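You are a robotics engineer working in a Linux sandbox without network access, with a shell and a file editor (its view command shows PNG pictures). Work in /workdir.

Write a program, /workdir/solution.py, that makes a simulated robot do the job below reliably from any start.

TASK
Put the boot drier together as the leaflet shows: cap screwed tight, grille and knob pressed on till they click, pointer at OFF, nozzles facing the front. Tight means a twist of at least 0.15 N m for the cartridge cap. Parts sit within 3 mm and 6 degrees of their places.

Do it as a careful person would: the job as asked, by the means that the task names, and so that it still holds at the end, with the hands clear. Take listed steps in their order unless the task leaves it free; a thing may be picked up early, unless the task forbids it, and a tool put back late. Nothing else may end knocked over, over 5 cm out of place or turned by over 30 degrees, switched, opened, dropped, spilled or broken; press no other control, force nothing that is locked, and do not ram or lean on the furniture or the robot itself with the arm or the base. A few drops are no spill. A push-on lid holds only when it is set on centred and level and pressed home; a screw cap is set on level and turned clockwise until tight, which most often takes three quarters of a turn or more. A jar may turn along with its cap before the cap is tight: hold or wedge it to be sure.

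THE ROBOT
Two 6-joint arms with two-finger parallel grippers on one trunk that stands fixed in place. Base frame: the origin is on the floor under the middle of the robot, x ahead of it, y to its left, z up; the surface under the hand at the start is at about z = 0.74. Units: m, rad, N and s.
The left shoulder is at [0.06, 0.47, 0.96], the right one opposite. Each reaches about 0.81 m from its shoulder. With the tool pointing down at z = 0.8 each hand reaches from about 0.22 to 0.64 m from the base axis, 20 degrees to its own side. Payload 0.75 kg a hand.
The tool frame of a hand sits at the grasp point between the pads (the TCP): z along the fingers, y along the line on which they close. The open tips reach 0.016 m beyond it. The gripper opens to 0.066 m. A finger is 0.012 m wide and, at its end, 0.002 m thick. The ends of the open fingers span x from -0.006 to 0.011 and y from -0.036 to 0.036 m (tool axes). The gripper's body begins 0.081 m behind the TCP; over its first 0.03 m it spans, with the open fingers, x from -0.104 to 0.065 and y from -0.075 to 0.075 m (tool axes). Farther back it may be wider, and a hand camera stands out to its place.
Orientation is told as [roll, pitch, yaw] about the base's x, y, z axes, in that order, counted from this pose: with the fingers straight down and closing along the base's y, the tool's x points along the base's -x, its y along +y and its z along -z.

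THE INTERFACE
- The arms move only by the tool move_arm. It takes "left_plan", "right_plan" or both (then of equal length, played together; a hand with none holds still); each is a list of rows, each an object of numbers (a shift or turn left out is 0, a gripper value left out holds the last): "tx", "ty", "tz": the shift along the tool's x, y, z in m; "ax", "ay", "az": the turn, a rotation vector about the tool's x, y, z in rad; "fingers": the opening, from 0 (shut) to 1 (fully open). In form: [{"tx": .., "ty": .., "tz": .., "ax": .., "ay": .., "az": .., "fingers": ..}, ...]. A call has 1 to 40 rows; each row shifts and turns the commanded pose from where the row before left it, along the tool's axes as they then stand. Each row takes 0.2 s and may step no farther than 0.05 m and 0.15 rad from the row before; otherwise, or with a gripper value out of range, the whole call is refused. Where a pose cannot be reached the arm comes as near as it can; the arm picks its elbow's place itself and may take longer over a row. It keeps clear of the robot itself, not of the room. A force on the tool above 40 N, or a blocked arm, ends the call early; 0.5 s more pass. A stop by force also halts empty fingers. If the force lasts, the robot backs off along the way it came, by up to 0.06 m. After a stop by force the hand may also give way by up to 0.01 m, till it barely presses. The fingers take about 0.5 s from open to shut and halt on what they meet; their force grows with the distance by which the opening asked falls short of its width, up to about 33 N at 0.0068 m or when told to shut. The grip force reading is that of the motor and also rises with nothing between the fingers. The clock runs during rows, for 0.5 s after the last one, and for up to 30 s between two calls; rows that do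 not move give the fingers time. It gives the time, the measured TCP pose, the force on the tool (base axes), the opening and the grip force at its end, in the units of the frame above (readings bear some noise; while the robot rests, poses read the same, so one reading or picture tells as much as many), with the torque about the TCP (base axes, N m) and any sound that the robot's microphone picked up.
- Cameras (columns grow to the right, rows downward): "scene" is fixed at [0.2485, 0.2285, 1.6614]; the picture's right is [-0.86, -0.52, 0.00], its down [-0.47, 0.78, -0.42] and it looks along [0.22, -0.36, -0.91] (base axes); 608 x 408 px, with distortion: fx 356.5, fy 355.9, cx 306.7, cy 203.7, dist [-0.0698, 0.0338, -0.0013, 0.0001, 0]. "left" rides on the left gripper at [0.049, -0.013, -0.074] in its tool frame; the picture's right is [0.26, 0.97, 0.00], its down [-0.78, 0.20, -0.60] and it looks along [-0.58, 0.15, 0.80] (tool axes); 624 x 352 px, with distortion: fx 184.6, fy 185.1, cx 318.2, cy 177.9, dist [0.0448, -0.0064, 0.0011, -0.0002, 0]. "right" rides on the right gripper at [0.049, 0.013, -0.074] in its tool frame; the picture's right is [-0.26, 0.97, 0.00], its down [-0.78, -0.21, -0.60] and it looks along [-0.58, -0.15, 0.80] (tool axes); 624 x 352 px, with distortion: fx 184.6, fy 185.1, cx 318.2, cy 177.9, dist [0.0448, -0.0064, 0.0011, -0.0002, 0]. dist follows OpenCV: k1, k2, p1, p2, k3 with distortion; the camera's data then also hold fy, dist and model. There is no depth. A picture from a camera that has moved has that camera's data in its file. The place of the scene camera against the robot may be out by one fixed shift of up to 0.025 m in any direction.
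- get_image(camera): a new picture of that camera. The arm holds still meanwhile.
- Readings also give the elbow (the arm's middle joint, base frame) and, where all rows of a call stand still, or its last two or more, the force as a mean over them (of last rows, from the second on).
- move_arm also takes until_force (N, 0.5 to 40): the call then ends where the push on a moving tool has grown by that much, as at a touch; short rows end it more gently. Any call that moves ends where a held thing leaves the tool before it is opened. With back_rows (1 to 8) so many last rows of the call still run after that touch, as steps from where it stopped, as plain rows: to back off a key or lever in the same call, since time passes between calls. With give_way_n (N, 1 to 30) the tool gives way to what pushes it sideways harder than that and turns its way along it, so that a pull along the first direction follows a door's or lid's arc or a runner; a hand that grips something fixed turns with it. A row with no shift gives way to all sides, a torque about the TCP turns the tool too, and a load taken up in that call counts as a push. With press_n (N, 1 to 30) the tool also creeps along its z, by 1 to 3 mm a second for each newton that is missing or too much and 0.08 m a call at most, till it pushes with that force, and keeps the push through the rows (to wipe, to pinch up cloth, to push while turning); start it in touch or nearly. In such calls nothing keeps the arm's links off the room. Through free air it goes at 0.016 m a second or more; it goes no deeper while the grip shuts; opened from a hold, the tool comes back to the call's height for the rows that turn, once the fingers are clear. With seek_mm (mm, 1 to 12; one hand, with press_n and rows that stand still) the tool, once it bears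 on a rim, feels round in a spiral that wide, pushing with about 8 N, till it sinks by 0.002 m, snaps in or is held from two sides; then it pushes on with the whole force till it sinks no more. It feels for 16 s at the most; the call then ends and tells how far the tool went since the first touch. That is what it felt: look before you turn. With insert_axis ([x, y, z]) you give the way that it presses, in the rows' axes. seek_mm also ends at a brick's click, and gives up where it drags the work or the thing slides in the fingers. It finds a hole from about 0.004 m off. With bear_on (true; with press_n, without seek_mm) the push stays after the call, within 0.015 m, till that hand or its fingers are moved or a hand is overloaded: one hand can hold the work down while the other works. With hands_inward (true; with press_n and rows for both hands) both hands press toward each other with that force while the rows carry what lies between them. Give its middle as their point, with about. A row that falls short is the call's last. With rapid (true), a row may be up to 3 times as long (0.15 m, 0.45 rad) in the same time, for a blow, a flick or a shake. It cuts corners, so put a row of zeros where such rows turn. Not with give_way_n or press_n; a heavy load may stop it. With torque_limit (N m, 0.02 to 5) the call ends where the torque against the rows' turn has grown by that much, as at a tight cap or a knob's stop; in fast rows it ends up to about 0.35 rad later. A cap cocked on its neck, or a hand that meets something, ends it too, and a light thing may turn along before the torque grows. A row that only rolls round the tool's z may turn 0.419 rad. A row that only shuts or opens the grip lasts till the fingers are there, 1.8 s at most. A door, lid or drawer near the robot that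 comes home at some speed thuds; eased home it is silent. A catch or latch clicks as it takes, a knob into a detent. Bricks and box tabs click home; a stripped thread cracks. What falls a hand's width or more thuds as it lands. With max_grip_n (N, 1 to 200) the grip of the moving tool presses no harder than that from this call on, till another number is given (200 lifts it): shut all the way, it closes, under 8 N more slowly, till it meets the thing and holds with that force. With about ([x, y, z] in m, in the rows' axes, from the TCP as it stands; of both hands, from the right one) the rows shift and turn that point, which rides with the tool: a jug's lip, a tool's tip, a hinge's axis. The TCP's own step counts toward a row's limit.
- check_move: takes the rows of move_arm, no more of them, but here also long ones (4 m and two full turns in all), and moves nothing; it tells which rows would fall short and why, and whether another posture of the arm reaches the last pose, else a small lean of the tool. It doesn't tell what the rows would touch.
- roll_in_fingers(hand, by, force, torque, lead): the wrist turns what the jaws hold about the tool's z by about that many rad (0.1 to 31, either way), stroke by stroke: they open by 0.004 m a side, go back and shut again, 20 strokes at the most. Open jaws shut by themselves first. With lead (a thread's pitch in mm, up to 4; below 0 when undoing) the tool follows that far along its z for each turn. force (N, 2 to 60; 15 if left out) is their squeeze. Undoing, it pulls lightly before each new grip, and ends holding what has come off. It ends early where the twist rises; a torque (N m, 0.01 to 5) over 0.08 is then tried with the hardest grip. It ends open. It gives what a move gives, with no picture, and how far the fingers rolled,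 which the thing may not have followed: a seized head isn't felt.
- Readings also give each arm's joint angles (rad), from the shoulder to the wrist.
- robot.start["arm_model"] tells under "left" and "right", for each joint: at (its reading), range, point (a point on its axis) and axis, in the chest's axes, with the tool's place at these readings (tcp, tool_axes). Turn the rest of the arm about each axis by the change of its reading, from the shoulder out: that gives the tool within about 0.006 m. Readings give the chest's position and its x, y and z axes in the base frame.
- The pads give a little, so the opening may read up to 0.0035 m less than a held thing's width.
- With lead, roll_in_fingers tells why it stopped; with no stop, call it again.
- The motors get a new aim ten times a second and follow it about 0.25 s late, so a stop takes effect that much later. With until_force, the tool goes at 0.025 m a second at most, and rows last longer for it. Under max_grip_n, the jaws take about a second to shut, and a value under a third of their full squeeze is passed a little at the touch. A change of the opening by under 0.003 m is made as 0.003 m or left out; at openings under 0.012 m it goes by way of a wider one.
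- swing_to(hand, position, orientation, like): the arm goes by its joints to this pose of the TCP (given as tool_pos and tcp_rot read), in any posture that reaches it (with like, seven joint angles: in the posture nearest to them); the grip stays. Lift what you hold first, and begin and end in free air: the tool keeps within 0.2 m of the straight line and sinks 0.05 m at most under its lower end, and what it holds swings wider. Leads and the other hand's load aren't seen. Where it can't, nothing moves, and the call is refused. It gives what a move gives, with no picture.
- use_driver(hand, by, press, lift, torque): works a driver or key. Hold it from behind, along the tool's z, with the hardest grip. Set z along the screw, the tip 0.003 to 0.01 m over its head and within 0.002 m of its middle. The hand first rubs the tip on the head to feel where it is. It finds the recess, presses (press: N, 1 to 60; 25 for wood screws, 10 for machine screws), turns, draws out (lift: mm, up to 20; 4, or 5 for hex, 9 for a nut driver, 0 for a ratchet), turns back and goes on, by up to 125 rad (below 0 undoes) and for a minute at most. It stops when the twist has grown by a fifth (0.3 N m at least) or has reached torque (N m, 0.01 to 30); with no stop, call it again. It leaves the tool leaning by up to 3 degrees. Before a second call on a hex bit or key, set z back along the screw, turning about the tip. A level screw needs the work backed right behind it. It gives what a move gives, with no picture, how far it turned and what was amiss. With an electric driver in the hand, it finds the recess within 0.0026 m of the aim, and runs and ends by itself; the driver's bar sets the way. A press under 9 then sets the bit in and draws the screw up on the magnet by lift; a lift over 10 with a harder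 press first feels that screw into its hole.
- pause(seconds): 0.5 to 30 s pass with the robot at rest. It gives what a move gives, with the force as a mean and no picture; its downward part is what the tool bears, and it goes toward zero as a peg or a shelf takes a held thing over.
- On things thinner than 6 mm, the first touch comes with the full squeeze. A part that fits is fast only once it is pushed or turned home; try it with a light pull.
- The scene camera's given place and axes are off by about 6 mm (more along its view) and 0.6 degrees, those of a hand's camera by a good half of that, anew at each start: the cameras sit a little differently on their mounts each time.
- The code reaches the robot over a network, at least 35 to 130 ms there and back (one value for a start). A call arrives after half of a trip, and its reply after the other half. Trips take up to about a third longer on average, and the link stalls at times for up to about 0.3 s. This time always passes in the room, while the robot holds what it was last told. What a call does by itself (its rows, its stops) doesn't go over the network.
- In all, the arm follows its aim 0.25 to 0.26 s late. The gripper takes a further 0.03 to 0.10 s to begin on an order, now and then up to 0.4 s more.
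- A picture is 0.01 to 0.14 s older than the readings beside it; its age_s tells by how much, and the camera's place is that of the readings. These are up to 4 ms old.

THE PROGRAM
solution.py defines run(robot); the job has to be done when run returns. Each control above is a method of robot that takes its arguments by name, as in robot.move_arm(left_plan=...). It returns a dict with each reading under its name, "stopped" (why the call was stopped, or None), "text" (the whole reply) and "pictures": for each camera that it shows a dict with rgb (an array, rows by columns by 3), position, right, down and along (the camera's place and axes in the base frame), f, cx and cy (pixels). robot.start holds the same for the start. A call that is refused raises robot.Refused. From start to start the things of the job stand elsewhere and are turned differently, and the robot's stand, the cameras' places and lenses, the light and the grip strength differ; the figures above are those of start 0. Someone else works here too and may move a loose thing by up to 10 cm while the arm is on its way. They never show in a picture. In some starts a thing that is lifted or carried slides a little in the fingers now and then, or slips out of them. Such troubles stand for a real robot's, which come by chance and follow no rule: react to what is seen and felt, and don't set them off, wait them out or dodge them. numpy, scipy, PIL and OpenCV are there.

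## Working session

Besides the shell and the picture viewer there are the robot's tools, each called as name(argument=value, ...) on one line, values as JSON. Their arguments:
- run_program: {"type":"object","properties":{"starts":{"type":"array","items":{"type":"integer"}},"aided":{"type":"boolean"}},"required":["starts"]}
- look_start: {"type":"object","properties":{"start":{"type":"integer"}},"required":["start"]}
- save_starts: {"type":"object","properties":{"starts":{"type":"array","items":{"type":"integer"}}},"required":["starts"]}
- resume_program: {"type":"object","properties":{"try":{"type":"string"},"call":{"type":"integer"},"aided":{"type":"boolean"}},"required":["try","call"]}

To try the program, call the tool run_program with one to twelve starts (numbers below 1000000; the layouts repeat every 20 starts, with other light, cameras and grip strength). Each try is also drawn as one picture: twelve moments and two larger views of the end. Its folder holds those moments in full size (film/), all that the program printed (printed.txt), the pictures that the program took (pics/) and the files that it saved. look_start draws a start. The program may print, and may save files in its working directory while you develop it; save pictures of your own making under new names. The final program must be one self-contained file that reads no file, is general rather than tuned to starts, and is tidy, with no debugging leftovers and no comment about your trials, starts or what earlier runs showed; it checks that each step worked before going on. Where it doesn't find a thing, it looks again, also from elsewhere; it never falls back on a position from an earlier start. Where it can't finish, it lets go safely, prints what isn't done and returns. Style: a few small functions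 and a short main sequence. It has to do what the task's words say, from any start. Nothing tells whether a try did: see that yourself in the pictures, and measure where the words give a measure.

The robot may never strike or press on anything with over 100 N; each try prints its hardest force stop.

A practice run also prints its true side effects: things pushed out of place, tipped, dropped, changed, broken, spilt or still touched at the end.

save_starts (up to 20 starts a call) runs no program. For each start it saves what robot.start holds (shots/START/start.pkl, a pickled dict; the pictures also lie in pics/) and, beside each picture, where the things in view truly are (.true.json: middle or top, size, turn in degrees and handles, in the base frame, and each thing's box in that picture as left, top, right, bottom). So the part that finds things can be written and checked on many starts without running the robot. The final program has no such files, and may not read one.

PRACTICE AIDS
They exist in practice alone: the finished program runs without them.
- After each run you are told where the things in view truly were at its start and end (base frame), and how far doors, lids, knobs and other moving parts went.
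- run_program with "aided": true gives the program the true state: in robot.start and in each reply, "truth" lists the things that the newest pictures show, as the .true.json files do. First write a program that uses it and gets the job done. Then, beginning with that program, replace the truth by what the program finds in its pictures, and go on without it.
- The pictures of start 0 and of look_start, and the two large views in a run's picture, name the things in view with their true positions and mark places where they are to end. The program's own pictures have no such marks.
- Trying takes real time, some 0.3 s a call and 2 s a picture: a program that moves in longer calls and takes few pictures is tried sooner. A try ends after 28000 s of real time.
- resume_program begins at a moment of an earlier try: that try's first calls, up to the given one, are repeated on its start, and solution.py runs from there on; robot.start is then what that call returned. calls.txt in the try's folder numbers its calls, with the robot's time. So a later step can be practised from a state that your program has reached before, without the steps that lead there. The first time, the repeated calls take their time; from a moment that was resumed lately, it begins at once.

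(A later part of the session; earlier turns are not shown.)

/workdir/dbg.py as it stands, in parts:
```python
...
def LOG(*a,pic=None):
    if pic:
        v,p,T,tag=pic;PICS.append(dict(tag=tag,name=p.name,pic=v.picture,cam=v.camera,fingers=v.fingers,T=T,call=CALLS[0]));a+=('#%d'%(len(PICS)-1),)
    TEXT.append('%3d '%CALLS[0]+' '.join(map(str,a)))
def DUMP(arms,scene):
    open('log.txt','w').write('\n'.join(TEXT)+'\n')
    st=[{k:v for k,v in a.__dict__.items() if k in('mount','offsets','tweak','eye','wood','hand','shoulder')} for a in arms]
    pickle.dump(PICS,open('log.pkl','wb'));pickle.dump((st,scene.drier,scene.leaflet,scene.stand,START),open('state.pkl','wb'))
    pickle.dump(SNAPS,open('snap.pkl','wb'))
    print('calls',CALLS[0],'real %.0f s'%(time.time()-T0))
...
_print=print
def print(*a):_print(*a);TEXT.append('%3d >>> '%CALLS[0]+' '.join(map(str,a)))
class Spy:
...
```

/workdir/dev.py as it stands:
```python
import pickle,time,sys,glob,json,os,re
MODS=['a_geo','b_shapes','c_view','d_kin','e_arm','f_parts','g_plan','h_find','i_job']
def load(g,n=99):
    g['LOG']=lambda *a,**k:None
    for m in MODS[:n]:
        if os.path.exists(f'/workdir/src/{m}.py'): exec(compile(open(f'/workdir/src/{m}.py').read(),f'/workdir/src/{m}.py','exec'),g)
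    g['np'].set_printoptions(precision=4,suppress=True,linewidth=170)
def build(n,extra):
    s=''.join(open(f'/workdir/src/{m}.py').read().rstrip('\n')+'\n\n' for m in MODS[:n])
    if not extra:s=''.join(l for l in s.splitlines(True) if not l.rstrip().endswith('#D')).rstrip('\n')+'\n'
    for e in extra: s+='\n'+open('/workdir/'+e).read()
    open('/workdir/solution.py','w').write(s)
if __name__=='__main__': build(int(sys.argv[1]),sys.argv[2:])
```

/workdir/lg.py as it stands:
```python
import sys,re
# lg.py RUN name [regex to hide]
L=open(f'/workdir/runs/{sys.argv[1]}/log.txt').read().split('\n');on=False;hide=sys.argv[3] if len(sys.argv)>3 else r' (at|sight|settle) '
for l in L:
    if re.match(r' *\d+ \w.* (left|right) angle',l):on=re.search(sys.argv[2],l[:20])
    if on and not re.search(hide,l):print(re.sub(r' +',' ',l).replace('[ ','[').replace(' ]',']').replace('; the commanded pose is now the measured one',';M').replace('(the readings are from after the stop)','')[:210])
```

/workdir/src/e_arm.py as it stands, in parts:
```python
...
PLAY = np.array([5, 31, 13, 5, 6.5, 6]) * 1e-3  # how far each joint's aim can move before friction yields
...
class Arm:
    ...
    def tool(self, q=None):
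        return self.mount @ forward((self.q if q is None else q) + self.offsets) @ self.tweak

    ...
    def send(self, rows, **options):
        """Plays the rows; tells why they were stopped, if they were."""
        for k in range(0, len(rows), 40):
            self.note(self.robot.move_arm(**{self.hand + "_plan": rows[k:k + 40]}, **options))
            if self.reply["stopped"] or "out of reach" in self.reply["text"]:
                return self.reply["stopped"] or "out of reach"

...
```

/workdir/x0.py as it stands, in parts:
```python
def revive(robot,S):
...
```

```bash
cd /workdir; cat src/g_plan.py; cat t23.py
```

```text
# ---------------------------------------------------------------- planning

TIP = np.array([2.0, 0, 13]) * MM  # where the fingers pinch, in the tool frame
LEANS = np.array([0, 8, -8, 15, -15, 22, -22, 28, -28, 35, -35, 42, 50]) * DEG  # positive: the camera's side is low
REACH = 0.582  # of the wrist from the shoulder, on the way
STANDOFF = 70 * MM
STROKE = 180 * DEG  # of the wrist, in screwing
STAND = np.array([0.187, 0.842])  # x and z within which the robot keeps its hands off its own stand
NO_POINTS = np.zeros((0, 3))


def cloud(*cuts):
    """Points on a solid that is given by its cuts (z, x0, x1, y0, y1), in mm."""
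    points = []
    for a, b in zip(cuts, cuts[1:]):
        for z, x0, x1, y0, y1 in np.linspace(a, b, int(abs(b[0] - a[0]) / 12) + 2):
            layer = lattice(*(np.linspace(u, v, int((v - u) / 12) + 2) for u, v in ((x0, x1), (y0, y1))), [z])
            points.append(layer[np.isin(layer[:, 0], (x0, x1)) | np.isin(layer[:, 1], (y0, y1)) | (z == cuts[0][0])])
    return np.concatenate(points) * MM


FINGER = cloud((16.7, -2.5, 7, 0, 3), (-30, -19, 17, 5, 17.5), (-55, -28, 21, 7, 22), (-77, -20, 14, 7, 26))
BODY = np.concatenate([
    cloud((-77, -26, 13, -75, 75), (-106, -26, 13, -75, 75)),
    cloud((-94, -92, -80, -22, 22), (-118, -104, -26, -22, 22), (-140, -80, -60, -22, 22)),
    cloud((-71, 48, 58, -24, 24), (-84, 14, 66, -24, 24), (-96, 14, 58, -24, 24)),
    cloud((-115, -28, 22, -20, 20), (-150, -32, 32, -32, 32), (-215, -36, 36, -36, 36))])


def gaps(points, blocks):
    """Each point's distance to the nearest of the boxes."""
    frames, halves = blocks
    middle = points.mean(0)
    near = norm(np.maximum(np.abs(frames[:, :3] @ np.r_[middle, 1]) - halves, 0)) < norm(points - middle).max() + 0.04
    beyond = np.abs(frames[near, :3, :3] @ points.T + frames[near, :3, 3:]) - halves[near, :, None]
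    distance = np.sqrt((np.maximum(beyond, 0) ** 2).sum(1)) + np.minimum(beyond.max(1), 0)
    return distance.min(0, initial=0.04)


def room(arm, q, blocks, opening, load=NO_POINTS):
    """How far the hand with its forearm, and the fingers with their load, are from the boxes."""
    T, finger = arm.tool(q), FINGER + [0, opening / 2, 0]
    fingers = np.concatenate([finger, finger * [1, -1, 1]])
    forearm = np.linspace(apply(T, -UP * HAND), apply(arm.mount, elbow_at(q)), 10)
    stand = (apply(arm.shoulder @ forward(q), np.concatenate([fingers, BODY]))[:, ::2] - STAND).max(1).min()
    return (min(gaps(apply(T, BODY), blocks).min(), gaps(forearm, (blocks[0], blocks[1] + 0.035)).min()),
            min(gaps(apply(T, np.concatenate([fingers, load])), blocks).min(), stand))


def strain(q):
    """How awkward a posture is."""
    if q[2] < 0.6 or q[4] < 0.35 or abs(q[3]) > 1.4 or (q < LIMITS[0] + 0.08).any() or (q > LIMITS[1] - 0.08).any():
        return np.inf
    return 0.6 * max(0.0, (0.95 - q[2]) / 0.35) ** 2 + max(0.0, 0.8 - q[4]) + 0.3 * max(0.0, abs(q[5]) - 2)


def on_drier(T):
    return T[2, 3] > TOP / 4


def backed(T, distance=STANDOFF):
    return T @ pose(-UP * distance)


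def lifted(q, rise):
    """The posture with the hand higher, drawn in as far as the arm's reach needs."""
    T = forward(q)
    wrist = T[:3, 3] - HAND * T[:3, 2]
    z = min(wrist[2] + rise, 0.45)
    reach = np.clip(norm(wrist) - 0.1 * rise, REACH, REACH + 0.01)
    share = min(1.0, np.sqrt(reach ** 2 - z ** 2) / norm(wrist[:2]))
    return inverse(pose(np.r_[wrist[:2] * share, z] - wrist) @ T)


def route(arm, start, end, blocks, opening, load=NO_POINTS):
    """A path between two postures that keeps clear of the boxes, or None."""
    def corners(q):
        return apply(arm.tool(q), np.array([[0, 0, 0.015], [-0.1, 0, -0.1], [0.06, 0, -0.08]]))

    def clear(qa, qb):
        for q in between(qa, qb, 15 * MM, 0.1):
            needed = np.min([gap + 0.1 * norm(corners(q) - at).max() for gap, at in ends], 0).clip(None, 20 * MM)
            if q[4] < 0.2 or (room(arm, q, blocks, opening, load) < needed).any():
                return False
        return True

    def vias(q):
        found = [(0, q)]
        for rise in (0.03, 0.06, 0.1, 0.15, 0.2, 0.25, 0.3):
            if clear(q, lifted(q, rise)):
                found.append((rise, lifted(q, rise)))
        return found

    ends = [(np.minimum(gap, 0.5 * gap) - 3 * MM, corners(q)) for q in (start, end)
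            for gap in [np.array(room(arm, q, blocks, opening, load))]]
    if clear(start, end):
        return [end]
    pairs = sorted(itertools.product(vias(start), vias(end)), key=lambda pair: pair[0][0] + pair[1][0])
    for (_, up), (_, down) in pairs:
        if clear(up, down):
            return [up, down, end]
    for (_, up), (_, down) in pairs[::-1][:8]:
        middle = (up + down) / 2 * [1, 0, 0, 0, 0, 1] + [0, -0.4, 1.6, 0, 1.9, 0]
        if clear(up, middle) and clear(middle, down):
            return [up, middle, down, end]


class Grip:
    """A way to hold a part: the tool's pose in the part's frame, and the opening to come with."""

    def __init__(self, angle, width, place, cost, lean, spare):
        aside, ahead, height = place
        self.width, self.lean, self.open = width, lean, min(width + spare, WIDE)
        self.pinch = flat(0, 0, angle * DEG) @ pose((aside, ahead, height + 4 * MM * np.sin(abs(lean))))
        self.pose = self.pinch @ pose(R=rot(1, -lean) @ DOWN) @ pose(-TIP)
        self.cost = cost + (lean / 0.55) ** 2 + (aside / 0.03) ** 2 + 1.5 * (spare < 10 * MM)
        self.desc = 'angle %d w %.0f h %.0f aside %.0f ahead %.0f lean %.0f open %.0f' % (angle, width / MM, height / MM, aside / MM, ahead / MM, lean / DEG, self.open / MM)  #D


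def grips_for(part):
    """All ways to hold the part, the plainest first."""
    itself = tuple(np.array([x]) for x in block(np.eye(4), part.size))
    grips = [Grip(angle + flip, width * MM, np.multiply(place, MM), cost, lean, spare * MM)
             for angle, width, place, cost in part.grips for flip in (0, 180) for lean in LEANS for spare in (16, 8)]
    return sorted((grip for grip in grips if gaps(apply(grip.pose, BODY), itself).min() > 6 * MM),
                  key=lambda grip: grip.cost)


class Carry:
    """One move of a part: which arm, how it holds it, and the part's pose at the end."""

    def __init__(self, cost=np.inf, part=None, arm=None, grip=None, goal=None):
        self.cost, self.part, self.arm, self.grip, self.goal = cost, part, arm, grip, goal


class Planner:
    """Finds ways to move one part among the rest."""

    def __init__(self, arms, scene, part, *ignored):
        self.arms, self.scene, self.part = arms, scene, part
        self.blocks, self.grips, self.known = scene.blocks(part, *ignored), grips_for(part), {}

    def rate(self, arm, T, opening, rise):
        """How awkward it is to take or leave the part with the tool at T."""
        key = arm.hand, opening, rise, np.rint(T * 1e5).astype(int).tobytes()
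            postures = [arm.joints(P) for P in (T, backed(T), raised(T, rise), backed(T, STANDOFF / 2))]
            cost, tight = max(map(strain, postures)), 0
            for q in postures:
                if cost < np.inf:
                    body, fingers = room(arm, q, self.blocks, opening)
                    cost = cost if body > 5 * MM and fingers > -1 * MM else np.inf
                    tight = max(tight, 1 - body / 0.03, 0.7 - fingers / 0.008 if rise < 0.03 else 0)
            self.known[key] = cost + 2 * tight ** 2

    def taking(self, arm, grip, start):
        T = start @ grip.pose
        failures = sum(hand == arm.hand and norm(untwist(inv(tried) @ T) * [5, 5, 5, 1, 1, 1]) < 0.12
                       for hand, tried in self.part.failed)
        return self.rate(arm, T, grip.open, 20 * MM) + failures

    def leaving(self, arm, grip, goal):
        """The cost of the best of the turns at which the part looks the same, and its pose."""
        screwing = self.part.fastening == "screw" and on_drier(goal)
        if screwing and grip.lean:
            return np.inf, goal
        rated = []
        for k in range(self.part.turns):
            T = goal @ flat(0, 0, 2 * np.pi * k / self.part.turns)
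            rated.append((max(self.rate(arm, T @ flat(0, 0, turn) @ grip.pose, grip.width + 8 * MM, self.part.depth + 25 * MM)
                              for turn in span(STROKE / 2 * screwing, STROKE / 4)), T))
        return min(rated, key=lambda pair: pair[0])

    def pressing(self):
        """The arm and the grip with which shut fingertips get over the part's middle most upright."""
        grips = [Grip(angle, 0, (0, 0, self.part.size[2] + 8 * MM), 0, lean, 0)
                 for angle in range(0, 360, 15) for lean in LEANS]
        return min(itertools.product(self.arms, grips), key=lambda pair: 3 * pair[1].cost + self.rate(
            pair[0], self.part.pose @ pair[1].pose, WIDE, 30 * MM))

    def passable(self, arm, grip, start, goal):
        ends = (raised(start, 20 * MM), raised(goal, self.part.depth + 25 * MM))
        return route(arm, *(arm.joints(T @ grip.pose) for T in ends), self.blocks,
                     grip.width, apply(inv(grip.pose), self.part.corners))

    def direct(self, start, goal, most=np.inf, choices=None):
        """The best single carry from start to goal that costs less than most."""
        best = Carry(most)
        for grip, arm in choices or itertools.product(self.grips, self.arms):
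            cost = grip.cost + (self.taking(arm, grip, start) if grip.cost < best.cost else 0)
            if cost < best.cost:
                more, T = self.leaving(arm, grip, goal)
                if cost + more < best.cost and self.passable(arm, grip, start, T):
                    best = Carry(cost + more, self.part, arm, grip, T)
        return best if best.arm else Carry()

    def free_poses(self, shun=()):
        """Poses of the part on free places of the bench, the roomiest first, away from the points to shun."""
        points = lattice(span(0.28, 0.02), span(0.2, 0.02), [0.0])
        free = np.minimum(self.scene.elbow_room(points, self.part), -apply(inv(self.scene.leaflet), points)[:, 1])
        for point in shun:
            free[norm(points[:, :2] - point) < 0.15] = 0
        for _ in range(12):
            spot = points[free.argmax()]
            free[norm(points - spot) < 0.05] = 0
            for yaw in np.arange(0, 360 / self.part.turns, 22.5) * DEG:
                if gaps(apply(flat(*spot[:2], yaw, 0.02), self.part.corners), self.blocks).min() > 12 * MM:
                    yield flat(*spot[:2], yaw)

    def best_few(self, rate):
        """The cheapest pairs of a grip and an arm by that rating, with their costs; some for each arm."""
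        few = []
        for arm in self.arms:
            rated = sorted(((grip.cost + rate(arm, grip), grip, arm) for grip in self.grips), key=lambda r: r[0])
            few += [r for r in rated[:16] if r[0] < np.inf]
        return sorted(few, key=lambda r: r[0])

    def ends(self, goal):
        """The best ways to take the part where it is, and to leave it at the goal."""
        return (self.best_few(lambda arm, grip: self.taking(arm, grip, self.part.pose)),
                self.best_few(lambda arm, grip: self.leaving(arm, grip, goal)[0]))

    def aside(self, shun):
        """The best carry to a free place away from the points to shun."""
        firsts = [(grip, arm) for _, grip, arm in self.best_few(lambda arm, grip: self.taking(arm, grip, self.part.pose))]
        return cheapest(self.direct(self.part.pose, T, np.inf, firsts) for T in self.free_poses(shun) if firsts)

    def stopover(self, goal, most=np.inf):
        """The first of two carries to the goal by way of a free place, if both cost less than most."""
        start, best = self.part.pose, Carry(most)
        firsts, seconds = ([(grip, arm) for _, grip, arm in few] for few in self.ends(goal))
        for T in self.free_poses() if firsts and seconds else []:
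            second = self.direct(T, goal, best.cost, seconds)
            first = self.direct(start, T, best.cost - second.cost, firsts) if second.arm else Carry()
            if first.arm:
                best = Carry(first.cost + second.cost, self.part, first.arm, first.grip, first.goal)
        return best if best.arm else Carry()


def cheapest(carries):
    return min(carries, key=lambda carry: carry.cost, default=Carry())


def making_room(arms, scene, part, place):
    """The best move for one of the loose parts that keep the hand from this part or from its place."""
    def cost_without(others):
        pairs = itertools.product(*Planner(arms, scene, part, *others).ends(place))
        return min((a[0] + b[0] + 3 * (a[2] is not b[2]) for a, b in pairs), default=99)

    ends = np.array([part.pose[:2, 3], place[:2, 3]])
    near = [other for other in scene.others(part) if not other.fitted and norm(ends - other.pose[:2, 3]).min() < 0.16]
    least = cost_without(near)
    for other in list(near):
        if cost_without(set(near) - {other}) < least + 1:
            near.remove(other)
    return cheapest(Planner(arms, scene, other).aside(ends) for other in near)


def next_carry(arms, scene, parts):
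    """The best next move for one of these like parts: to its place, to a better start, or making room."""
    places = [scene.drier @ part.place for part in parts]
    planners = [Planner(arms, scene, part) for part in parts]
    best = cheapest(planner.direct(planner.part.pose, place) for planner in planners for place in places)
    for planner, place in itertools.product(planners, places):
        if best.cost > 2.5:
            best = cheapest([best, planner.stopover(place, best.cost - 0.5)])
    for part, place in zip(parts, places):
        if best.cost > 5:
            best = cheapest([best, making_room(arms, scene, part, place)])
    if not best.arm:
        raise Trouble("there is no way to get the " + parts[0].name + " to its place")
    return best
from dev import *
load(globals(),9)
run=sys.argv[1];ks=list(map(int,sys.argv[2].split(',')));R=int(sys.argv[3]) if len(sys.argv)>3 else 45
P=pickle.load(open(f'runs/{run}/log.pkl','rb'));S={p.name:p for p in parts_in_order()};out=[]
for k in ks:
    p=P[k];v=View(p['pic'],p['cam'],p['fingers']);part=S[p['name']]
    c=v.pixels(apply(p['T'],UP*part.size[2]/2)[None])[0];z=300/(2*R)
    M=np.array([[z,0,150-z*c[0]],[0,z,150-z*c[1]]]);im=cv2.warpAffine(np.asarray(p['pic']['rgb']),M,(300,300),flags=cv2.INTER_CUBIC);o=im.copy()
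    pts,_=v.edge_points(part.shape,p['T'],step=1.5)
    for u in v.pixels(apply(p['T'],pts)):cv2.circle(o,tuple(np.rint(M@np.r_[u,1]).astype(int).tolist()),1,(0,255,255),-1)
    cv2.putText(o,'%d %s'%(k,p['tag']),(4,16),0,0.5,(255,255,0));out.append(np.vstack([im,o]))
cv2.imwrite('v/a.png',np.hstack(out)[...,::-1])
```

```bash
cd /workdir; ls runs/020_start69 runs/020_start69/film; sed -n 170,200p runs/020_start69/calls.txt | cut -c1-250; for s in 64 65 66 67 68 70 71; do echo == $s; python3 lg.py 020_start$s "cap" " (at|sight|settle|held|shut|dip) "; done
```

```text
runs/020_start69:
calls.txt
film
film.png
log.pkl
log.txt
pics
printed.txt
snap.pkl
solution.py
state.pkl

runs/020_start69/film:
00_0s.png
01_28s.png
02_56s.png
03_96s.png
04_123s.png
05_166s.png
06_215s.png
07_268s.png
08_337s.png
09_423s.png
10_533s.png
11_638s.png
170 384.4 s move_arm
171 393.6 s move_arm
172 394.8 s move_arm
173 401.2 s move_arm
174 402.7 s move_arm
175 404.7 s move_arm
176 406.9 s move_arm
177 408.6 s move_arm
178 414.3 s move_arm
179 415.5 s move_arm
180 419.2 s move_arm
181 420.6 s move_arm
182 422.6 s move_arm
183 424.4 s move_arm
184 429.6 s move_arm
185 431.0 s move_arm
186 434.9 s move_arm
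187 436.3 s move_arm
188 438.3 s move_arm
189 440.3 s move_arm
190 442.4 s move_arm
191 444.4 s move_arm
192 446.1 s move_arm
193 447.2 s move_arm
194 448.4 s move_arm
195 449.7 s move_arm
196 451.5 s move_arm
197 453.7 s move_arm
198 455.1 s move_arm
199 463.6 s move_arm
200 465.1 s move_arm
== 64
109 cap left angle 30 w 42 h 17 aside -2 ahead 0 lean 0 open 58 cost 0.2 to [-97. -40. 60.5 0.]
123 drier 0.90 536 [0. 1.4 0.4 -0.1 0.1 -0.1]
125 drier 0.92 581 [0.3 1.8 0.5 -0.1 0.1 -0.2]
130 stroke 1.57 [-96.1 -39.4 93.4] [0.04, 0.11, 0.11] [1.3, -2.2, 12.9] 40.2
137 stroke 3.14 [-96.2 -39.4 88.8] [-0.61, -0.53, 0.09] [-7.3, 8.1, 1.9] 40.2
143 stroke 3.14 [-96.6 -38.8 88.2] [-0.67, -0.54, 0.13] [-8.3, 8.2, 2.4] 40.2
148 stroke 3.14 [-96.7 -38.6 91.2] [0.1, 0.29, 0.14] [1.6, 0.4, 5.6] 40.2
153 [move_arm] stopped in row 21 (left hand): the torque grew by the amount asked;M
153 stroke 1.55 [-97. -38.3 92.5] [0.23, 0.27, -0.27] [4.8, -4.5, 2.5] 40.2
162 [move_arm] stopped in row 4 (left hand): the torque grew by the amount asked;M
162 stroke 0.09 [-97.6 -38.7 89.9] [-0.28, 0.01, -0.3] [-1.4, 1.5, 3.4] 39.4
165 drier 0.91 812 [-0.3 1.4 0. 0. -0.2 -0.1]
165 after 0.94 100 [-0.1 0.1 -0.2 -0.2 -0.2 -0.] other 0.94 100 [-0.1 0. -0.3 -0.3 -0.3 -0.] #28
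== 65
101 cap left angle 30 w 42 h 17 aside -2 ahead 0 lean 0 open 58 cost 0.0 to [-97. -40. 60.5 0.]
115 drier 0.87 555 [-0.4 0.2 1.5 -0.2 0.1 -0.2]
117 drier 0.87 581 [-0.5 0.4 1.5 -0.1 0. -0.2]
124 stroke 1.57 [-97.7 -40.3 96.] [0.22, 0.28, 0.12] [2.8, -4.3, 13.0] 40.5
129 stroke 3.14 [-97.2 -40.5 91.] [-0.11, -0.01, 0.09] [-2.6, 1.4, 7.8] 40.4
134 stroke 3.14 [-97.6 -40. 92.3] [-0.01, 0.13, 0.06] [-4.4, 4.0, 5.7] 40.4
140 stroke 3.14 [-97.3 -40.5 87.5] [-0.26, -0.13, 0.1] [-3.3, 1.7, 4.1] 40.4
145 [move_arm] stopped in row 23 (left hand): the torque grew by the amount asked;M
145 stroke 1.61 [-97.3 -39.9 94.] [0.2, 0.25, -0.26] [3.3, -4.2, 2.1] 40.3
151 [move_arm] stopped in row 4 (left hand): the torque grew by the amount asked;M
151 stroke 0.08 [-98.1 -38.6 90.4] [-0.16, -0.05, -0.31] [1.4, -0.9, 2.9] 40.0
154 drier 0.92 753 [-0.7 -0. 0.1 -0.1 -0.1 -0.]
154 after 0.93 103 [-0. -0.2 0.6 -0.1 -0.1 -0.] other 0.92 103 [-0. -0.3 0.7 -0.2 -0.1 -0.] #28
== 66
113 cap left angle 15 w 42 h 17 aside -2 ahead 0 lean 0 open 58 cost 1.5 to [-97. -40. 60.5 0.]
125 cap left angle 15 w 42 h 17 aside -2 ahead 0 lean 0 open 58 cost 2.3 to [-97. -40. 60.5 0.]
137 cap left angle 315 w 42 h 17 aside -2 ahead 0 lean -15 open 58 cost 0.5 to [-280. 120. 0. 135.]
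153 lower 0.9 [-9.2, 3.5, 9.6]
156 cap left angle 0 w 42 h 17 aside -2 ahead 0 lean 0 open 58 cost 0.0 to [-97. -40. 60.5 15.]
170 drier 0.87 584 [-0.8 -0.1 1.3 0.2 0.2 -0.1]
172 drier 0.87 601 [-0.8 -0.1 1.2 0.1 0.2 -0.1]
178 stroke 1.57 [-97.2 -41. 96.1] [0.13, -0.19, 0.02] [-5.6, 4.8, 16.2] 39.4
185 stroke 3.14 [-98. -40.3 88.9] [-0.63, -0.41, 0.03] [-2.9, 2.9, 0.4] 39.4
190 stroke 3.14 [-97.8 -41.2 91.4] [-0.57, -0.47, 0.06] [-3.8, 3.1, 3.9] 39.4
198 stroke 3.14 [-98.1 -40.1 89.9] [-0.23, 0.11, 0.09] [2.0, 0.5, 4.3] 39.4
203 [move_arm] stopped in row 22 (left hand): the torque grew by the amount asked;M
203 stroke 1.62 [-97.3 -40.4 92.2] [-0.44, -0.05, -0.27] [-2.8, 4.0, -3.4] 39.4
208 [move_arm] stopped in row 3 (left hand): the torque grew by the amount asked;M
208 stroke 0.03 [-98.5 -39.2 94.3] [-0.19, 0.06, -0.25] [-1.8, 3.8, -3.2] 39.7
211 drier 0.83 689 [-0.6 -0.5 0.5 0.2 -0. 0.2]
211 after 0.95 100 [-0.1 0.2 0.6 -0.1 -0.1 0.] other 0.96 99 [-0.1 0.1 0.8 -0. 0. -0.] #42
== 67
134 cap left angle 0 w 42 h 17 aside -2 ahead 0 lean 0 open 58 cost 0.3 to [-97. -40. 60.5 15.]
149 drier 0.83 609 [-1. -0.6 1.4 -0.1 0.2 -0.1]
151 drier 0.85 609 [-0.8 -0.3 2. 0.1 0.1 -0.2]
158 seek [1.3 -1.1 -5.]
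159 stroke 1.57 [-96.5 -44.2 95.1] [0.11, -0.09, 0.14] [-9.5, 8.7, 4.5] 39.2
166 stroke 3.14 [-98.2 -40. 86.6] [-0.08, -0.06, 0.07] [-2.9, 3.0, -0.1] 39.2
173 stroke 3.14 [-97. -41.1 91.6] [-0.39, -0.35, 0.09] [-7.4, 8.2, 4.2] 39.2
178 stroke 3.14 [-97.8 -40. 91.5] [-0.29, -0.12, 0.1] [0.4, -0.3, 3.8] 39.2
183 [move_arm] stopped in row 20 (left hand): the torque grew by the amount asked;M
183 stroke 1.51 [-98.4 -40. 94.3] [-0.24, -0.09, -0.15] [-2.5, 3.4, -0.4] 39.6
188 [move_arm] stopped in row 3 (left hand): the torque grew by the amount asked;M
188 stroke 0.02 [-98.2 -42.4 89.] [-0.33, -0.08, -0.24] [-7.3, 8.7, -0.9] 39.6
191 drier 0.85 615 [-1.1 -0.2 0.5 0.1 -0. -0.1]
191 after 0.91 97 [-0. -0. 1. -0.2 0. -0.] other 0.94 98 [0. -0.2 1.5 -0.3 -0.1 -0.] #34
== 68
113 cap left angle 0 w 42 h 17 aside -2 ahead 0 lean 0 open 58 cost 0.0 to [-97. -40. 60.5 15.]
127 drier 0.88 603 [-1.9 -0.2 0.8 -0.1 0. 0.1]
129 drier 0.89 606 [-1.9 -0. 0.6 -0.1 0. 0.1]
133 stroke 1.57 [-97.6 -40.1 94.6] [0.19, 0.0, 0.11] [-3.4, 5.8, 12.6] 39.7
138 stroke 3.13 [-98. -40.1 92.4] [-0.5, 0.17, 0.1] [-2.6, 2.9, 3.7] 39.4
143 stroke 3.14 [-98. -39.8 92.7] [0.67, 0.23, 0.07] [0.9, -6.0, 6.2] 39.3
148 stroke 3.14 [-98.2 -39.9 92.4] [-0.26, -0.19, 0.03] [-7.3, 7.1, 2.7] 39.3
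153 [move_arm] stopped in row 21 (left hand): the torque grew by the amount asked;M
153 stroke 1.52 [-98.5 -39.6 91.1] [0.3, 0.36, 0.04] [4.0, -5.8, 1.7] 39.2
159 [move_arm] stopped in row 3 (left hand): the torque grew by the amount asked;M
159 stroke 0.03 [-99.4 -38.9 91.2] [-0.01, 0.13, -0.32] [4.0, -4.5, 2.0] 40.0
162 drier 0.89 599 [-1.4 -1.1 0.1 0.1 -0.1 0.1]
162 after 0.91 98 [-0.1 0.1 0.3 -0.1 -0. 0.] other 0.91 98 [-0.1 0.1 0.3 -0.1 -0. -0.] #28
== 70
108 cap left angle 90 w 42 h 17 aside -2 ahead 0 lean 0 open 58 cost 0.2 to [-97. -40. 60.5 -75.]
122 drier 0.87 604 [-1. 0. 1.2 0.1 0. -0.2]
124 drier 0.87 637 [-1.3 0.1 1.2 0.2 0.1 -0.1]
128 stroke 1.57 [-97.9 -40.9 95.] [-0.22, -0.24, 0.03] [-7.3, 7.1, 12.2] 40.5
133 stroke 3.14 [-97.9 -40.8 89.6] [-0.53, -0.17, 0.1] [-3.0, -1.1, 8.4] 40.5
139 stroke 3.14 [-98. -41.3 88.2] [-0.12, 0.0, 0.12] [-4.0, 1.5, 6.0] 40.5
144 stroke 3.14 [-98.6 -39.9 90.3] [0.14, 0.06, 0.1] [2.8, -4.0, 6.7] 40.5
149 [move_arm] stopped in row 21 (left hand): the torque grew by the amount asked;M
149 stroke 1.59 [-98.9 -40.3 91.9] [-0.3, 0.13, -0.26] [-2.2, 2.9, -1.1] 40.5
154 [move_arm] stopped in row 3 (left hand): the torque grew by the amount asked;M
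154 stroke 0.04 [-98.7 -40.8 92.1] [-0.25, -0.12, -0.29] [-1.9, 2.9, -0.1] 40.3
157 drier 0.88 624 [-1.5 -0.5 0.4 0.2 -0. 0.]
157 after 0.92 99 [0. -0.1 0.8 0.1 -0. 0.] other 0.94 99 [0.2 -0.1 1.4 0. -0. -0.] #28
== 71
103 cap left angle 0 w 42 h 17 aside -2 ahead 0 lean 0 open 58 cost 0.0 to [-97. -40. 60.5 30.]
117 drier 0.90 566 [-0.5 0.4 1.4 -0.1 0.1 -0.]
119 drier 0.93 578 [-0.6 0.1 1.4 -0.1 0.1 -0.]
126 stroke 1.57 [-98.1 -39.6 97.4] [-0.01, -0.12, 0.07] [-0.5, 0.6, 2.9] 40.3
131 stroke 3.14 [-97.7 -39.8 92.5] [-0.5, -0.1, 0.11] [-3.3, 3.5, 3.8] 40.3
138 stroke 3.14 [-97.2 -40.9 90.7] [-0.59, -0.25, 0.11] [-4.5, 4.3, 3.6] 40.3
144 stroke 3.14 [-97.1 -40.9 88.9] [-0.49, -0.04, 0.14] [-3.8, 1.0, 2.2] 40.3
149 [move_arm] stopped in row 19 (left hand): the torque grew by the amount asked;M
149 stroke 1.42 [-98.8 -40.7 92.7] [-0.32, -0.12, -0.11] [-2.3, 2.2, -2.1] 40.3
154 [move_arm] stopped in row 3 (left hand): the torque grew by the amount asked;M
154 stroke 0.14 [-97. -42. 93.8] [-0.49, -0.23, -0.27] [-3.7, 4.4, 0.7] 39.9
157 drier 0.93 801 [-0.6 0.3 0.3 -0.1 -0.2 0.1]
157 after 0.94 100 [-0. -0. 0.2 -0.1 0.1 -0.] other 0.94 101 [-0.1 -0.1 0.4 -0.2 0.1 0.] #28
```

```bash
cd /workdir; cat res.py x0.py x1.py; ls runs/020_start69/pics | head -80 | tr '\n' ' '
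```

```text
# python3 res.py RUN CALL script  -> solution.py that resumes
from dev import *
import base64,zlib
run,call,script=sys.argv[1],int(sys.argv[2]),sys.argv[3]
if os.path.exists(f'runs/{run}/snap.pkl'):S=pickle.load(open(f'runs/{run}/snap.pkl','rb'))[call]
else:
    st,drier,leaf,stand,_=pickle.load(open(f'runs/{run}/state.pkl','rb'));S=dict(arms=st,scene=dict(leaflet=leaf,stand=stand),parts=[])
build(9,['dbg.py','x0.py',script])
open('solution.py','a').write('\nimport base64\nSTATE=pickle.loads(base64.b64decode(%r))\n'%base64.b64encode(pickle.dumps(S)))
def revive(robot,S):
    arms=[]
    for s in S['arms']:
        a=object.__new__(Arm);a.robot=robot;a.part=None;a.held=None;a.width=0;a.clicked=False;a.way=np.zeros(6);a.lead=np.zeros(6);a.aim=None
        a.__dict__.update(s);a.side=1 if a.hand=='left' else -1;a.note(robot.start)
        if a.aim is None:a.aim=a.q
        a.grip=object.__new__(Grip);a.grip.__dict__.update(s.get('gripd') or {})
        arms.append(a)
    scene=Scene();scene.__dict__.update(S['scene'])
    for p,d in zip(scene.parts,S['parts']):p.__dict__.update(d)
    for a in arms:
        if a.part is not None:a.part=scene.parts[a.part]
    return arms,scene
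def run(robot):
    robot=Spy(robot);arms,scene=revive(robot,STATE)
    try:
        for p in scene.parts[:5]:p.pose=scene.drier@p.place;p.fitted=True
        part=scene.parts[5];part.pose=scene.drier@part.place;arm=arms[1]
        misplaced(arm.look(),scene,part)
        T=backed(arm.tool(),-70*MM);c=apply(T,TIP);T=pose(part.pose[:3,3]+UP*0.012-c)@T
        arm.jaws(0.046);arm.settle(T,backed(T,0.01),(0.001,0.002),TIP);arm.jaws(0);LOG(arm.opening,arm.reply['right_torque'])
        for k in range(3):
            T=part.pose@flat(0,0,2*DEG*(k+1))@inv(part.pose)@T if k==0 else part.pose@flat(0,0,2*DEG)@inv(part.pose)@T
            arm.line(T);LOG('turn',yaw_of(arm.tool())/DEG,arm.reply['right_torque'],arm.reply['right_wrist_force'])
            misplaced(arm.look(),scene,part)
        arm.jaws(0.046);arm.line(backed(arm.tool()));misplaced(arm.look(),scene,part)
    finally:DUMP(arms,scene);_print('\n'.join(TEXT))
000_left.json 000_left.png 000_right.json 000_right.png 000_scene.json 000_scene.png 005_left.json 005_left.png 008_left.json 008_left.png 010_left.json 010_left.png 013_left.json 013_left.png 015_left.json 015_left.png 018_left.json 018_left.png 020_left.json 020_left.png 024_right.json 024_right.png 027_right.json 027_right.png 029_right.json 029_right.png 032_right.json 032_right.png 034_right.json 034_right.png 037_right.json 037_right.png 039_right.json 039_right.png 044_left.json 044_left.png 047_left.json 047_left.png 050_left.json 050_left.png 053_left.json 053_left.png 056_left.json 056_left.png 059_left.json 059_left.png 063_right.json 063_right.png 066_right.json 066_right.png 071_left.json 071_left.png 073_left.json 073_left.png 076_left.json 076_left.png 078_left.json 078_left.png 084_left.json 084_left.png 086_left.json 086_left.png 097_left.json 097_left.png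 101_left.json 101_left.png 103_left.json 103_left.png 106_left.json 106_left.png 108_left.json 108_left.png 114_left.json 114_left.png 116_left.json 116_left.png 125_left.json 125_left.png 133_left.json 133_left.png 
```

View /workdir/runs/020_start69/film.png

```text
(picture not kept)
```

```bash
cd /workdir; cat > x2.py <<'EOF'
def run(robot):
    robot=Spy(robot);arms,scene=revive(robot,STATE);arm=arms[0]
    def show(tag):
        r=robot.get_image(camera='scene');t=r.get('truth')
        LOG(tag,[ (k.get('name'),k.get('middle') or k.get('top'),k.get('turn') or k.get('turn_deg')) for k in t if 'base' in str(k) or 'cap' in str(k)][:3] if isinstance(t,list) else str(t)[:600])
        LOG('   ',arm.tool()[:3,3]*1000,'q5 %.2f'%arm.q[5],arm.reply['left_torque'],arm.reply['left_wrist_force'],arm.opening,arm.reply['left_finger_force'])
    try:
        arm.aim=arm.q+arm.way*PLAY/2
        show('start')
        for k in range(10):
            arm.send([{'az':0.1},{'tz':0.0}])
            show('step %d %s'%(k,arm.reply['stopped']))
    finally:DUMP(arms,scene);_print('\n'.join(TEXT))
EOF
python3 res.py 020_start69 134 x2.py; python3 - <<'EOF'
import json
d=json.load(open('/workdir/shots/9/pics/000_scene.true.json')) if __import__('os').path.exists('/workdir/shots/9/pics/000_scene.true.json') else None
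print(str(d)[:800])
EOF
ls shots/9 shots/9/pics; sed -n 180,186p runs/020_start69/calls.txt
```

```text
{'time_s': 0.0, 'things': [{'name': 'boot drier base', 'centre': [0.462, 0.07, 0.775], 'size': [0.27, 0.16, 0.071], 'yaw': -91.0, 'tilt': 0, 'foot_top_z': [0.74, 0.811], 'box': [219, 162, 321, 253]}, {'name': 'pleated air filter', 'centre': [0.336, 0.29, 0.75], 'size': [0.056, 0.042, 0.02], 'yaw': -90.0, 'tilt': 0, 'foot_top_z': [0.74, 0.76], 'box': [237, 285, 253, 310]}, {'name': 'scent cartridge', 'centre': [0.588, 0.16, 0.765], 'size': [0.025, 0.025, 0.05], 'yaw': -48.0, 'tilt': 0, 'foot_top_z': [0.74, 0.79], 'box': [215, 199, 225, 211]}, {'name': 'drip catcher', 'centre': [0.4, -0.22, 0.749], 'size': [0.1, 0.05, 0.018], 'yaw': -16.0, 'tilt': 0, 'foot_top_z': [0.74, 0.758], 'box': [336, 145, 365, 179]}, {'name': 'air duct', 'centre': [0.596, 0.028, 0.819], 'size': [0.05, 0.036, 0.159], 
shots/9:
pics
start.pkl

shots/9/pics:
000_left.json
000_left.png
000_left.true.json
000_right.json
000_right.png
000_right.true.json
000_scene.json
000_scene.png
000_scene.true.json
180 419.2 s move_arm
181 420.6 s move_arm
182 422.6 s move_arm
183 424.4 s move_arm
184 429.6 s move_arm
185 431.0 s move_arm
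186 434.9 s move_arm
```

resume_program(try="020_start69", call=183, aided=true)

```text
start 69: the program ran to its end; ended at 437 s after 21 calls; force stops 1, the hardest at 44 N; side effects: bd cap is still touched; picture: runs/021_start69/film.png
truly, at the start (base frame, m): boot drier base middle [0.462, 0.07, 0.775], turned -91.0 degrees; pleated air filter middle [0.336, 0.29, 0.75], turned -90.0 degrees; scent cartridge middle [0.588, 0.16, 0.765], turned -48.0 degrees; drip catcher middle [0.4, -0.22, 0.749], turned -16.0 degrees; air duct middle [0.596, 0.028, 0.819], turned 120.0 degrees; shoe nozzle middle [0.511, 0.272, 0.774], turned -130.0 degrees; air duct middle [0.562, -0.243, 0.819], turned -3.0 degrees; shoe nozzle middle [0.516, -0.115, 0.774], turned -51.0 degrees; duct brace middle [0.326, 0.04, 0.747], turned -84.0 degrees; filter grille middle [0.404, 0.28, 0.747], turned -96.0 degrees; cartridge cap middle [0.5, 0.343, 0.753], turned -90.0 degrees; timer knob middle [0.431, -0.127, 0.75], turned -43.0 degrees; suede brush middle [0.418, -0.315, 0.749], turned -90.0 degrees; red polish tin middle [0.335, -0.315, 0.748], turned -90.0 degrees; spare laces middle [0.495, -0.315, 0.748], turned -90.0 degrees; suede eraser middle [0.572, -0.315, 0.748], turned -90.0 degrees
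truly, at the end (base frame, m): boot drier base middle [0.469, 0.067, 0.775], turned -93.0 degrees; pleated air filter middle [0.508, 0.065, 0.799], turned 87.0 degrees; scent cartridge middle [0.433, 0.166, 0.795], turned 1.0 degrees; drip catcher middle [0.4, -0.22, 0.749], turned -16.0 degrees; air duct middle [0.596, 0.028, 0.819], turned 120.0 degrees; shoe nozzle middle [0.449, 0.267, 0.774], turned -130.0 degrees; air duct middle [0.562, -0.243, 0.819], turned -3.0 degrees; shoe nozzle middle [0.516, -0.115, 0.774], turned -51.0 degrees; duct brace middle [0.326, 0.04, 0.747], turned -84.0 degrees; filter grille middle [0.508, 0.065, 0.808], turned 87.0 degrees; cartridge cap middle [0.433, 0.166, 0.814], turned -43.0 degrees; timer knob middle [0.431, -0.127, 0.75], turned -43.0 degrees; red lace strap middle [0.425, 0.437, 0.757], turned -90.0 degrees; white lace strap middle [0.385, 0.437, 0.757], turned -90.0 degrees; blue lace strap middle [0.465, 0.437, 0.757], turned -90.0 degrees; green lace strap middle [0.345, 0.437, 0.757], turned -90.0 degrees
truly, parts that move: tongue of the washed left trainer turns from 0 (shut) to 50 (open) degrees: -0 at the start, -0 to -0 on the way, -0 at the end; brown box left front ear turns from 90 (shut) to 0 (open) degrees: -0 at the start, -0 to -0 on the way, -0 at the end; brown box inner wall turns from 90 (shut) to 0 (open) degrees: 0 at the start, 0 to 0 on the way, 0 at the end
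calls 21 real 284 s
  1 start [('boot drier base', None, None), ('cartridge cap', None, None)]
  1     [-97.  -39.1  90.6] q5 -1.22 [0.44, 0.0, 0.05] [-0.2, 0.2, 4.6] 0.0396 32.4
  3 step 0 None [('boot drier base', None, None), ('cartridge cap', None, None)]
  3     [-96.5 -39.6  90.6] q5 -1.17 [0.0, -0.19, 0.81] [-3.0, 1.1, 5.2] 0.0398 33.3
  5 step 1 None [('boot drier base', None, None), ('cartridge cap', None, None)]
  5     [-95.9 -41.4  90.5] q5 -1.07 [-0.07, -0.31, 0.76] [-7.5, 3.5, 5.1] 0.0402 33.0
  7 step 2 None [('boot drier base', None, None), ('cartridge cap', None, None)]
  7     [-95.8 -43.9  90.1] q5 -0.96 [0.15, -0.15, 0.55] [-3.1, -0.4, 13.5] 0.0394 33.1
  9 step 3 None [('boot drier base', None, None), ('cartridge cap', None, None)]
  9     [-95.8 -45.7  90.1] q5 -0.87 [-0.07, 0.0, 0.8] [-8.5, 3.4, 9.2] 0.039 31.4
 11 step 4 None [('boot drier base', None, None), ('cartridge cap', None, None)]
 11     [-95.9 -47.3  90.1] q5 -0.76 [0.09, -0.2, 0.63] [-8.3, 1.6, 15.6] 0.0386 29.8
 13 step 5 None [('boot drier base', None, None), ('cartridge cap', None, None)]
 13     [-97.5 -48.2  90. ] q5 -0.64 [0.1, 0.32, 0.41] [-10.0, 5.1, 13.5] 0.037 32.8
 15 step 6 None [('boot drier base', None, None), ('cartridge cap', None, None)]
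 15     [-98.5 -49.   89.8] q5 -0.55 [0.23, 0.11, 0.54] [-13.9, 6.8, 15.1] 0.0358 28.8
 17 step 7 None [('boot drier base', None, None), ('cartridge cap', None, None)]
 17     [-99.4 -47.7  89.9] q5 -0.48 [0.09, 0.08, 0.83] [-11.5, 6.5, 14.3] 0.0353 26.6
 19 step 8 None [('boot drier base', None, None), ('cartridge cap', None, None)]
 19     [-101.7  -46.4   90.1] q5 -0.34 [0.21, 0.18, 0.29] [-10.7, 8.5, 15.1] 0.033 26.2
 21 step 9 None [('boot drier base', None, None), ('cartridge cap', None, None)]
 21     [-103.4  -45.8   89.9] q5 -0.24 [0.36, 0.12, 0.37] [-8.2, 7.6, 16.3] 0.0312 27.4
 21 >>> calls 21 real 284 s
```

```bash
cd /workdir; cat > x2.py <<'EOF'
def run(robot):
    robot=Spy(robot);arms,scene=revive(robot,STATE);arm=arms[0]
    def show(tag):
        LOG(tag,arm.tool()[:3,3]*1000,'q5 %.2f'%arm.q[5],arm.reply['left_torque'],arm.reply['left_wrist_force'],arm.opening,arm.reply['left_finger_force'])
    try:
        show('start')
        arm.send([{'az':0.082}]*8+[{'tz':0.0}],torque_limit=0.25);show('plain')
        arm.send([{'az':0.082}]*4+[{'tz':0.0}],torque_limit=0.25);show('plain again')
        arm.send([{'az':-0.005}]+[{'az':0.082}]*4+[{'tz':0.0}],torque_limit=0.25);show('neg first')
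    finally:DUMP(arms,scene);_print('\n'.join(TEXT))
EOF
python3 res.py 020_start69 134 x2.py
```

```text
(no output)
```

resume_program(try="020_start69", call=183)

```text
start 69: the program ran to its end; ended at 428 s after 3 calls; force stops 0; side effects: bd cap is still touched; picture: runs/022_start69/film.png
truly, at the start (base frame, m): boot drier base middle [0.462, 0.07, 0.775], turned -91.0 degrees; pleated air filter middle [0.336, 0.29, 0.75], turned -90.0 degrees; scent cartridge middle [0.588, 0.16, 0.765], turned -48.0 degrees; drip catcher middle [0.4, -0.22, 0.749], turned -16.0 degrees; air duct middle [0.596, 0.028, 0.819], turned 120.0 degrees; shoe nozzle middle [0.511, 0.272, 0.774], turned -130.0 degrees; air duct middle [0.562, -0.243, 0.819], turned -3.0 degrees; shoe nozzle middle [0.516, -0.115, 0.774], turned -51.0 degrees; duct brace middle [0.326, 0.04, 0.747], turned -84.0 degrees; filter grille middle [0.404, 0.28, 0.747], turned -96.0 degrees; cartridge cap middle [0.5, 0.343, 0.753], turned -90.0 degrees; timer knob middle [0.431, -0.127, 0.75], turned -43.0 degrees; suede brush middle [0.418, -0.315, 0.749], turned -90.0 degrees; red polish tin middle [0.335, -0.315, 0.748], turned -90.0 degrees; spare laces middle [0.495, -0.315, 0.748], turned -90.0 degrees; suede eraser middle [0.572, -0.315, 0.748], turned -90.0 degrees
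truly, at the end (base frame, m): boot drier base middle [0.464, 0.07, 0.775], turned -91.0 degrees; pleated air filter middle [0.504, 0.069, 0.799], turned 89.0 degrees; drip catcher middle [0.4, -0.22, 0.749], turned -16.0 degrees; air duct middle [0.596, 0.028, 0.819], turned 120.0 degrees; shoe nozzle middle [0.449, 0.267, 0.774], turned -130.0 degrees; air duct middle [0.562, -0.243, 0.819], turned -3.0 degrees; shoe nozzle middle [0.516, -0.115, 0.774], turned -51.0 degrees; duct brace middle [0.326, 0.04, 0.747], turned -84.0 degrees; filter grille middle [0.504, 0.069, 0.808], turned 89.0 degrees; cartridge cap middle [0.426, 0.168, 0.814], turned -41.0 degrees; timer knob middle [0.431, -0.127, 0.75], turned -43.0 degrees; red lace strap middle [0.425, 0.437, 0.757], turned -90.0 degrees; blue lace strap middle [0.465, 0.437, 0.757], turned -90.0 degrees; green lace strap middle [0.345, 0.437, 0.757], turned -90.0 degrees; yellow lace strap middle [0.505, 0.437, 0.757], turned -90.0 degrees; leaflet middle [0.738, 0.03, 0.88], turned -90.0 degrees
calls 3 real 6 s
  0 start [-97.  -39.1  90.6] q5 -1.22 [0.44, 0.0, 0.05] [-0.2, 0.2, 4.6] 0.0396 32.4
  1       [move_arm] stopped in row 3 (left hand): the torque grew by the amount asked; the commanded pose is now the measured one
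  1 plain [-96.5 -39.5  90.5] q5 -1.19 [-0.29, -0.08, -0.26] [0.7, -0.3, 1.8] 0.0397 33.3
  2       [move_arm] stopped in row 3 (left hand): the torque grew by the amount asked; the commanded pose is now the measured one
  2 plain again [-95.8 -40.5  90.4] q5 -1.16 [-0.26, 0.13, -0.29] [1.7, -1.5, 4.4] 0.0401 33.0
  3 neg first [-96.4 -43.5  90.3] q5 -0.90 [-0.18, -0.13, 0.61] [-6.8, 3.5, 3.1] 0.0391 32.0
  3 >>> calls 3 real 6 s
```

```bash
cd /workdir; grep -n -B12 -A8 "limit at 40" runs/020_start64/log.txt | cut -c1-220 | sed 's/  */ /g' | head -60; echo; python3 lg.py 020_start66 "cap" "xxx" | head -50; grep -h ">>>" runs/020_start{65,67,68,70,71}/log.txt | cut -c1-160
```

```text
255-314 shut 48.8 of 49.5
256-318 held 0.79 220 [-0.4 -0.3 0.1 -0.2 0.1 -0.4] slid 0.79 220 [-0.4 -0.3 0.1 -0.2 0.1 -0.5] #70
257-318 drier 0.75 819 [ 0.4 0.3 1.5 0.1 0.3 -0.2]
258-320 held 0.79 220 [-0.1 -0.1 0. -0.2 0.1 -0. ] slid 0.79 220 [-0.1 -0.1 0. -0.2 0.1 -0. ] #71
259-320 drier 0.74 878 [-0.1 0.3 1.3 0.2 0.1 -0.2]
260-321 settle [ 0.4 -0.4 0.7]
261-322 dip [ 0.7 0.6 -5.7] [9.9, -10.7, 2.9]
262-324 lower 0.6 [2.6, -2.5, 12.0]
263-327 drier 0.79 1007 [ 0.3 0.2 0.9 0.2 0.2 -0.2]
264-327 after 0.83 109 [-0.1 0.8 0.8 0.3 -0.1 -0.5] other 0.84 110 [-0. 0.9 1.9 -0.1 -0.2 -0.6] #72
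265-327 shoe nozzle right angle 90 w 50 h 12 aside 0 ahead 0 lean 8 open 66 cost 1.8 to [ 80. 40.1 172. 0. ]
266-331 sight 0.82 182 [-0.9 -1.9 -0.2 0.1 0. -0.4] #73
267:332 [move_arm] stopped in row 7 (right hand): the force on the tool passed its limit at 40 N (the readings are from after the stop); the commanded pose is now the measured one
268:332 >>> Trying again: the right hand stopped: stopped in row 7 (right hand): the force on the tool passed its limit at 40 N (the readings are from after the stop); the commanded pose is now the measured one
269-333 shoe nozzle right angle 270 w 50 h 12 aside 0 ahead 0 lean 8 open 66 cost 0.4 to [280. 80. 0. 112.5]
270-336 sight 0.86 91 [ 0.2 1.7 0.6 0. -0. -0.4] #74
271-337 at 52 [-4.7 -4.3 -1.2]
272-338 sight 0.83 112 [ 0. -0.1 -0.1 0. 0. 0.3] #75
273-339 at 34 [-1.1 0.5 1.6]
274-340 sight 0.84 136 [ 0.1 -0. -0. 0. 0.1 -0.1] #76
275-341 at 16 [ 0.5 0.9 -0.8]
276-342 sight 0.82 163 [ 0.1 0. 0.6 -0.1 0. -0.6] #77

113 cap left angle 15 w 42 h 17 aside -2 ahead 0 lean 0 open 58 cost 1.5 to [-97. -40. 60.5 0.]
116 sight 0.89 92 [0.2 1.2 0.8 -0. 0. 0.] #22
117 at 52 [0.3 0.8 0.6]
118 sight 0.89 108 [-0.1 -0.1 0.4 -0. 0. 0.] #23
119 at 34 [-0.4 -0.4 -0.4]
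120 sight 0.89 121 [0. 0.5 0.1 -0.1 0. -0.] #24
121 at 16 [-0.2 -0.5 0.3]
122 sight 0.89 136 [0.1 0.1 0.1 -0.1 0. 0.] #25
123 settle [0.9 1.3 7.7]
124 [move_arm] stopped in row 6 (left hand): the force on the tool passed its limit at 48 N ;M
124 settle [1.3 4.2 8.7]
124 >>> Trying again: the left hand stopped: stopped in row 6 (left hand): the force on the tool passed its limit at 48 N ;M
125 cap left angle 15 w 42 h 17 aside -2 ahead 0 lean 0 open 58 cost 2.3 to [-97. -40. 60.5 0.]
128 sight 0.87 97 [-0.5 -0.8 -0.1 0. 0. -0.] #26
129 at 52 [2.9 -2. -1.7]
130 sight 0.90 108 [0.5 0.5 -0.3 -0. -0. -0.] #27
131 at 34 [-1.8 0.6 1.9]
132 sight 0.89 120 [-0.3 -0.1 0.2 -0. 0. 0.] #28
133 at 16 [-1.1 -0.8 -0.3]
134 sight 0.87 138 [0.1 0.5 -0.2 -0.1 0. 0.] #29
135 settle [1.4 2.3 7.7]
136 [move_arm] stopped in row 6 (left hand): the force on the tool passed its limit at 42 N ;M
136 settle [2. 3.6 7.9]
136 >>> Trying again: the left hand stopped: stopped in row 6 (left hand): the force on the tool passed its limit at 42 N ;M
137 cap left angle 315 w 42 h 17 aside -2 ahead 0 lean -15 open 58 cost 0.5 to [-280. 120. 0. 135.]
140 sight 0.94 69 [-0.6 -1. 0.3 -0. -0. 0.] #30
141 at 52 [0.2 1.2 0.6]
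142 sight 0.95 77 [0.1 0.3 0. -0. 0. 0.] #31
143 at 34 [-0.3 0.5 -0.1]
144 sight 0.94 85 [0.1 -0. -0.2 -0. 0. 0.] #32
145 at 16 [1.8 -0.8 0.4]
146 sight 0.91 107 [-0.1 0.1 0.2 -0. -0. 0.] #33
147 settle [-0.5 1.1 -0.5]
147 at 0 [-0.5 1.1 -0.4]
148 shut 40.3 of 42.0
151 held 0.77 129 [0.2 0.1 -0.3 0.5 -0.3 0.2] slid 0.77 129 [0.2 0.1 -0.3 0.6 -0.4 0.2] #34
152 settle [1. 1.6 -0.3]
153 lower 0.9 [-9.2, 3.5, 9.6]
156 sight 0.95 74 [-0.5 -0.6 0.5 0. -0. 0.] #35
156 cap left angle 0 w 42 h 17 aside -2 ahead 0 lean 0 open 58 cost 0.0 to [-97. -40. 60.5 15.]
159 sight 0.84 98 [0.4 0.5 0.1 -0. 0. -0.] #36
160 at 52 [1.8 0.3 3.9]
161 sight 0.82 107 [0. 0. 0.4 -0. 0. 0.] #37
162 at 34 [0.4 2.5 0.3]
163 sight 0.85 123 [0.1 0.1 0.5 -0. 0. 0.] #38
164 at 16 [-0.3 -2. -0.4]
165 sight 0.83 137 [-0.1 0.5 0.1 -0. 0. 0.] #39
166 settle [-0.6 -0.8 -0.3]
166 at 0 [-0.5 -0.7 -0.3]
167 shut 39.4 of 42.0
218 >>> Trying again: the knob doesn't sit right for pressing
171 >>> Trying again: the drip catcher is not in the fingers
239 >>> Trying again: the air duct is no longer where it was
```

```bash
cd /workdir; cat > t28.py <<'EOF'
from dev import *
load(globals(),9)
out=[]
for a in sys.argv[1:]:
    run,k=a.split(':');P=pickle.load(open(f'runs/{run}/log.pkl','rb'));im=np.asarray(P[int(k)]['pic']['rgb']).copy();cv2.putText(im,a,(4,16),0,0.5,(255,255,0));out.append(im)
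if len(out)%2:out.append(out[0]*0)
cv2.imwrite('v/a.png',np.vstack([np.hstack(out[i:i+2]) for i in range(0,len(out),2)])[...,::-1])
EOF
python3 t28.py 020_start66:22 020_start66:25 020_start64:73 020_start64:74; grep -n "hardest\|stops so far" runs/020_start66/printed.txt | head
```

```text
(no output)
```

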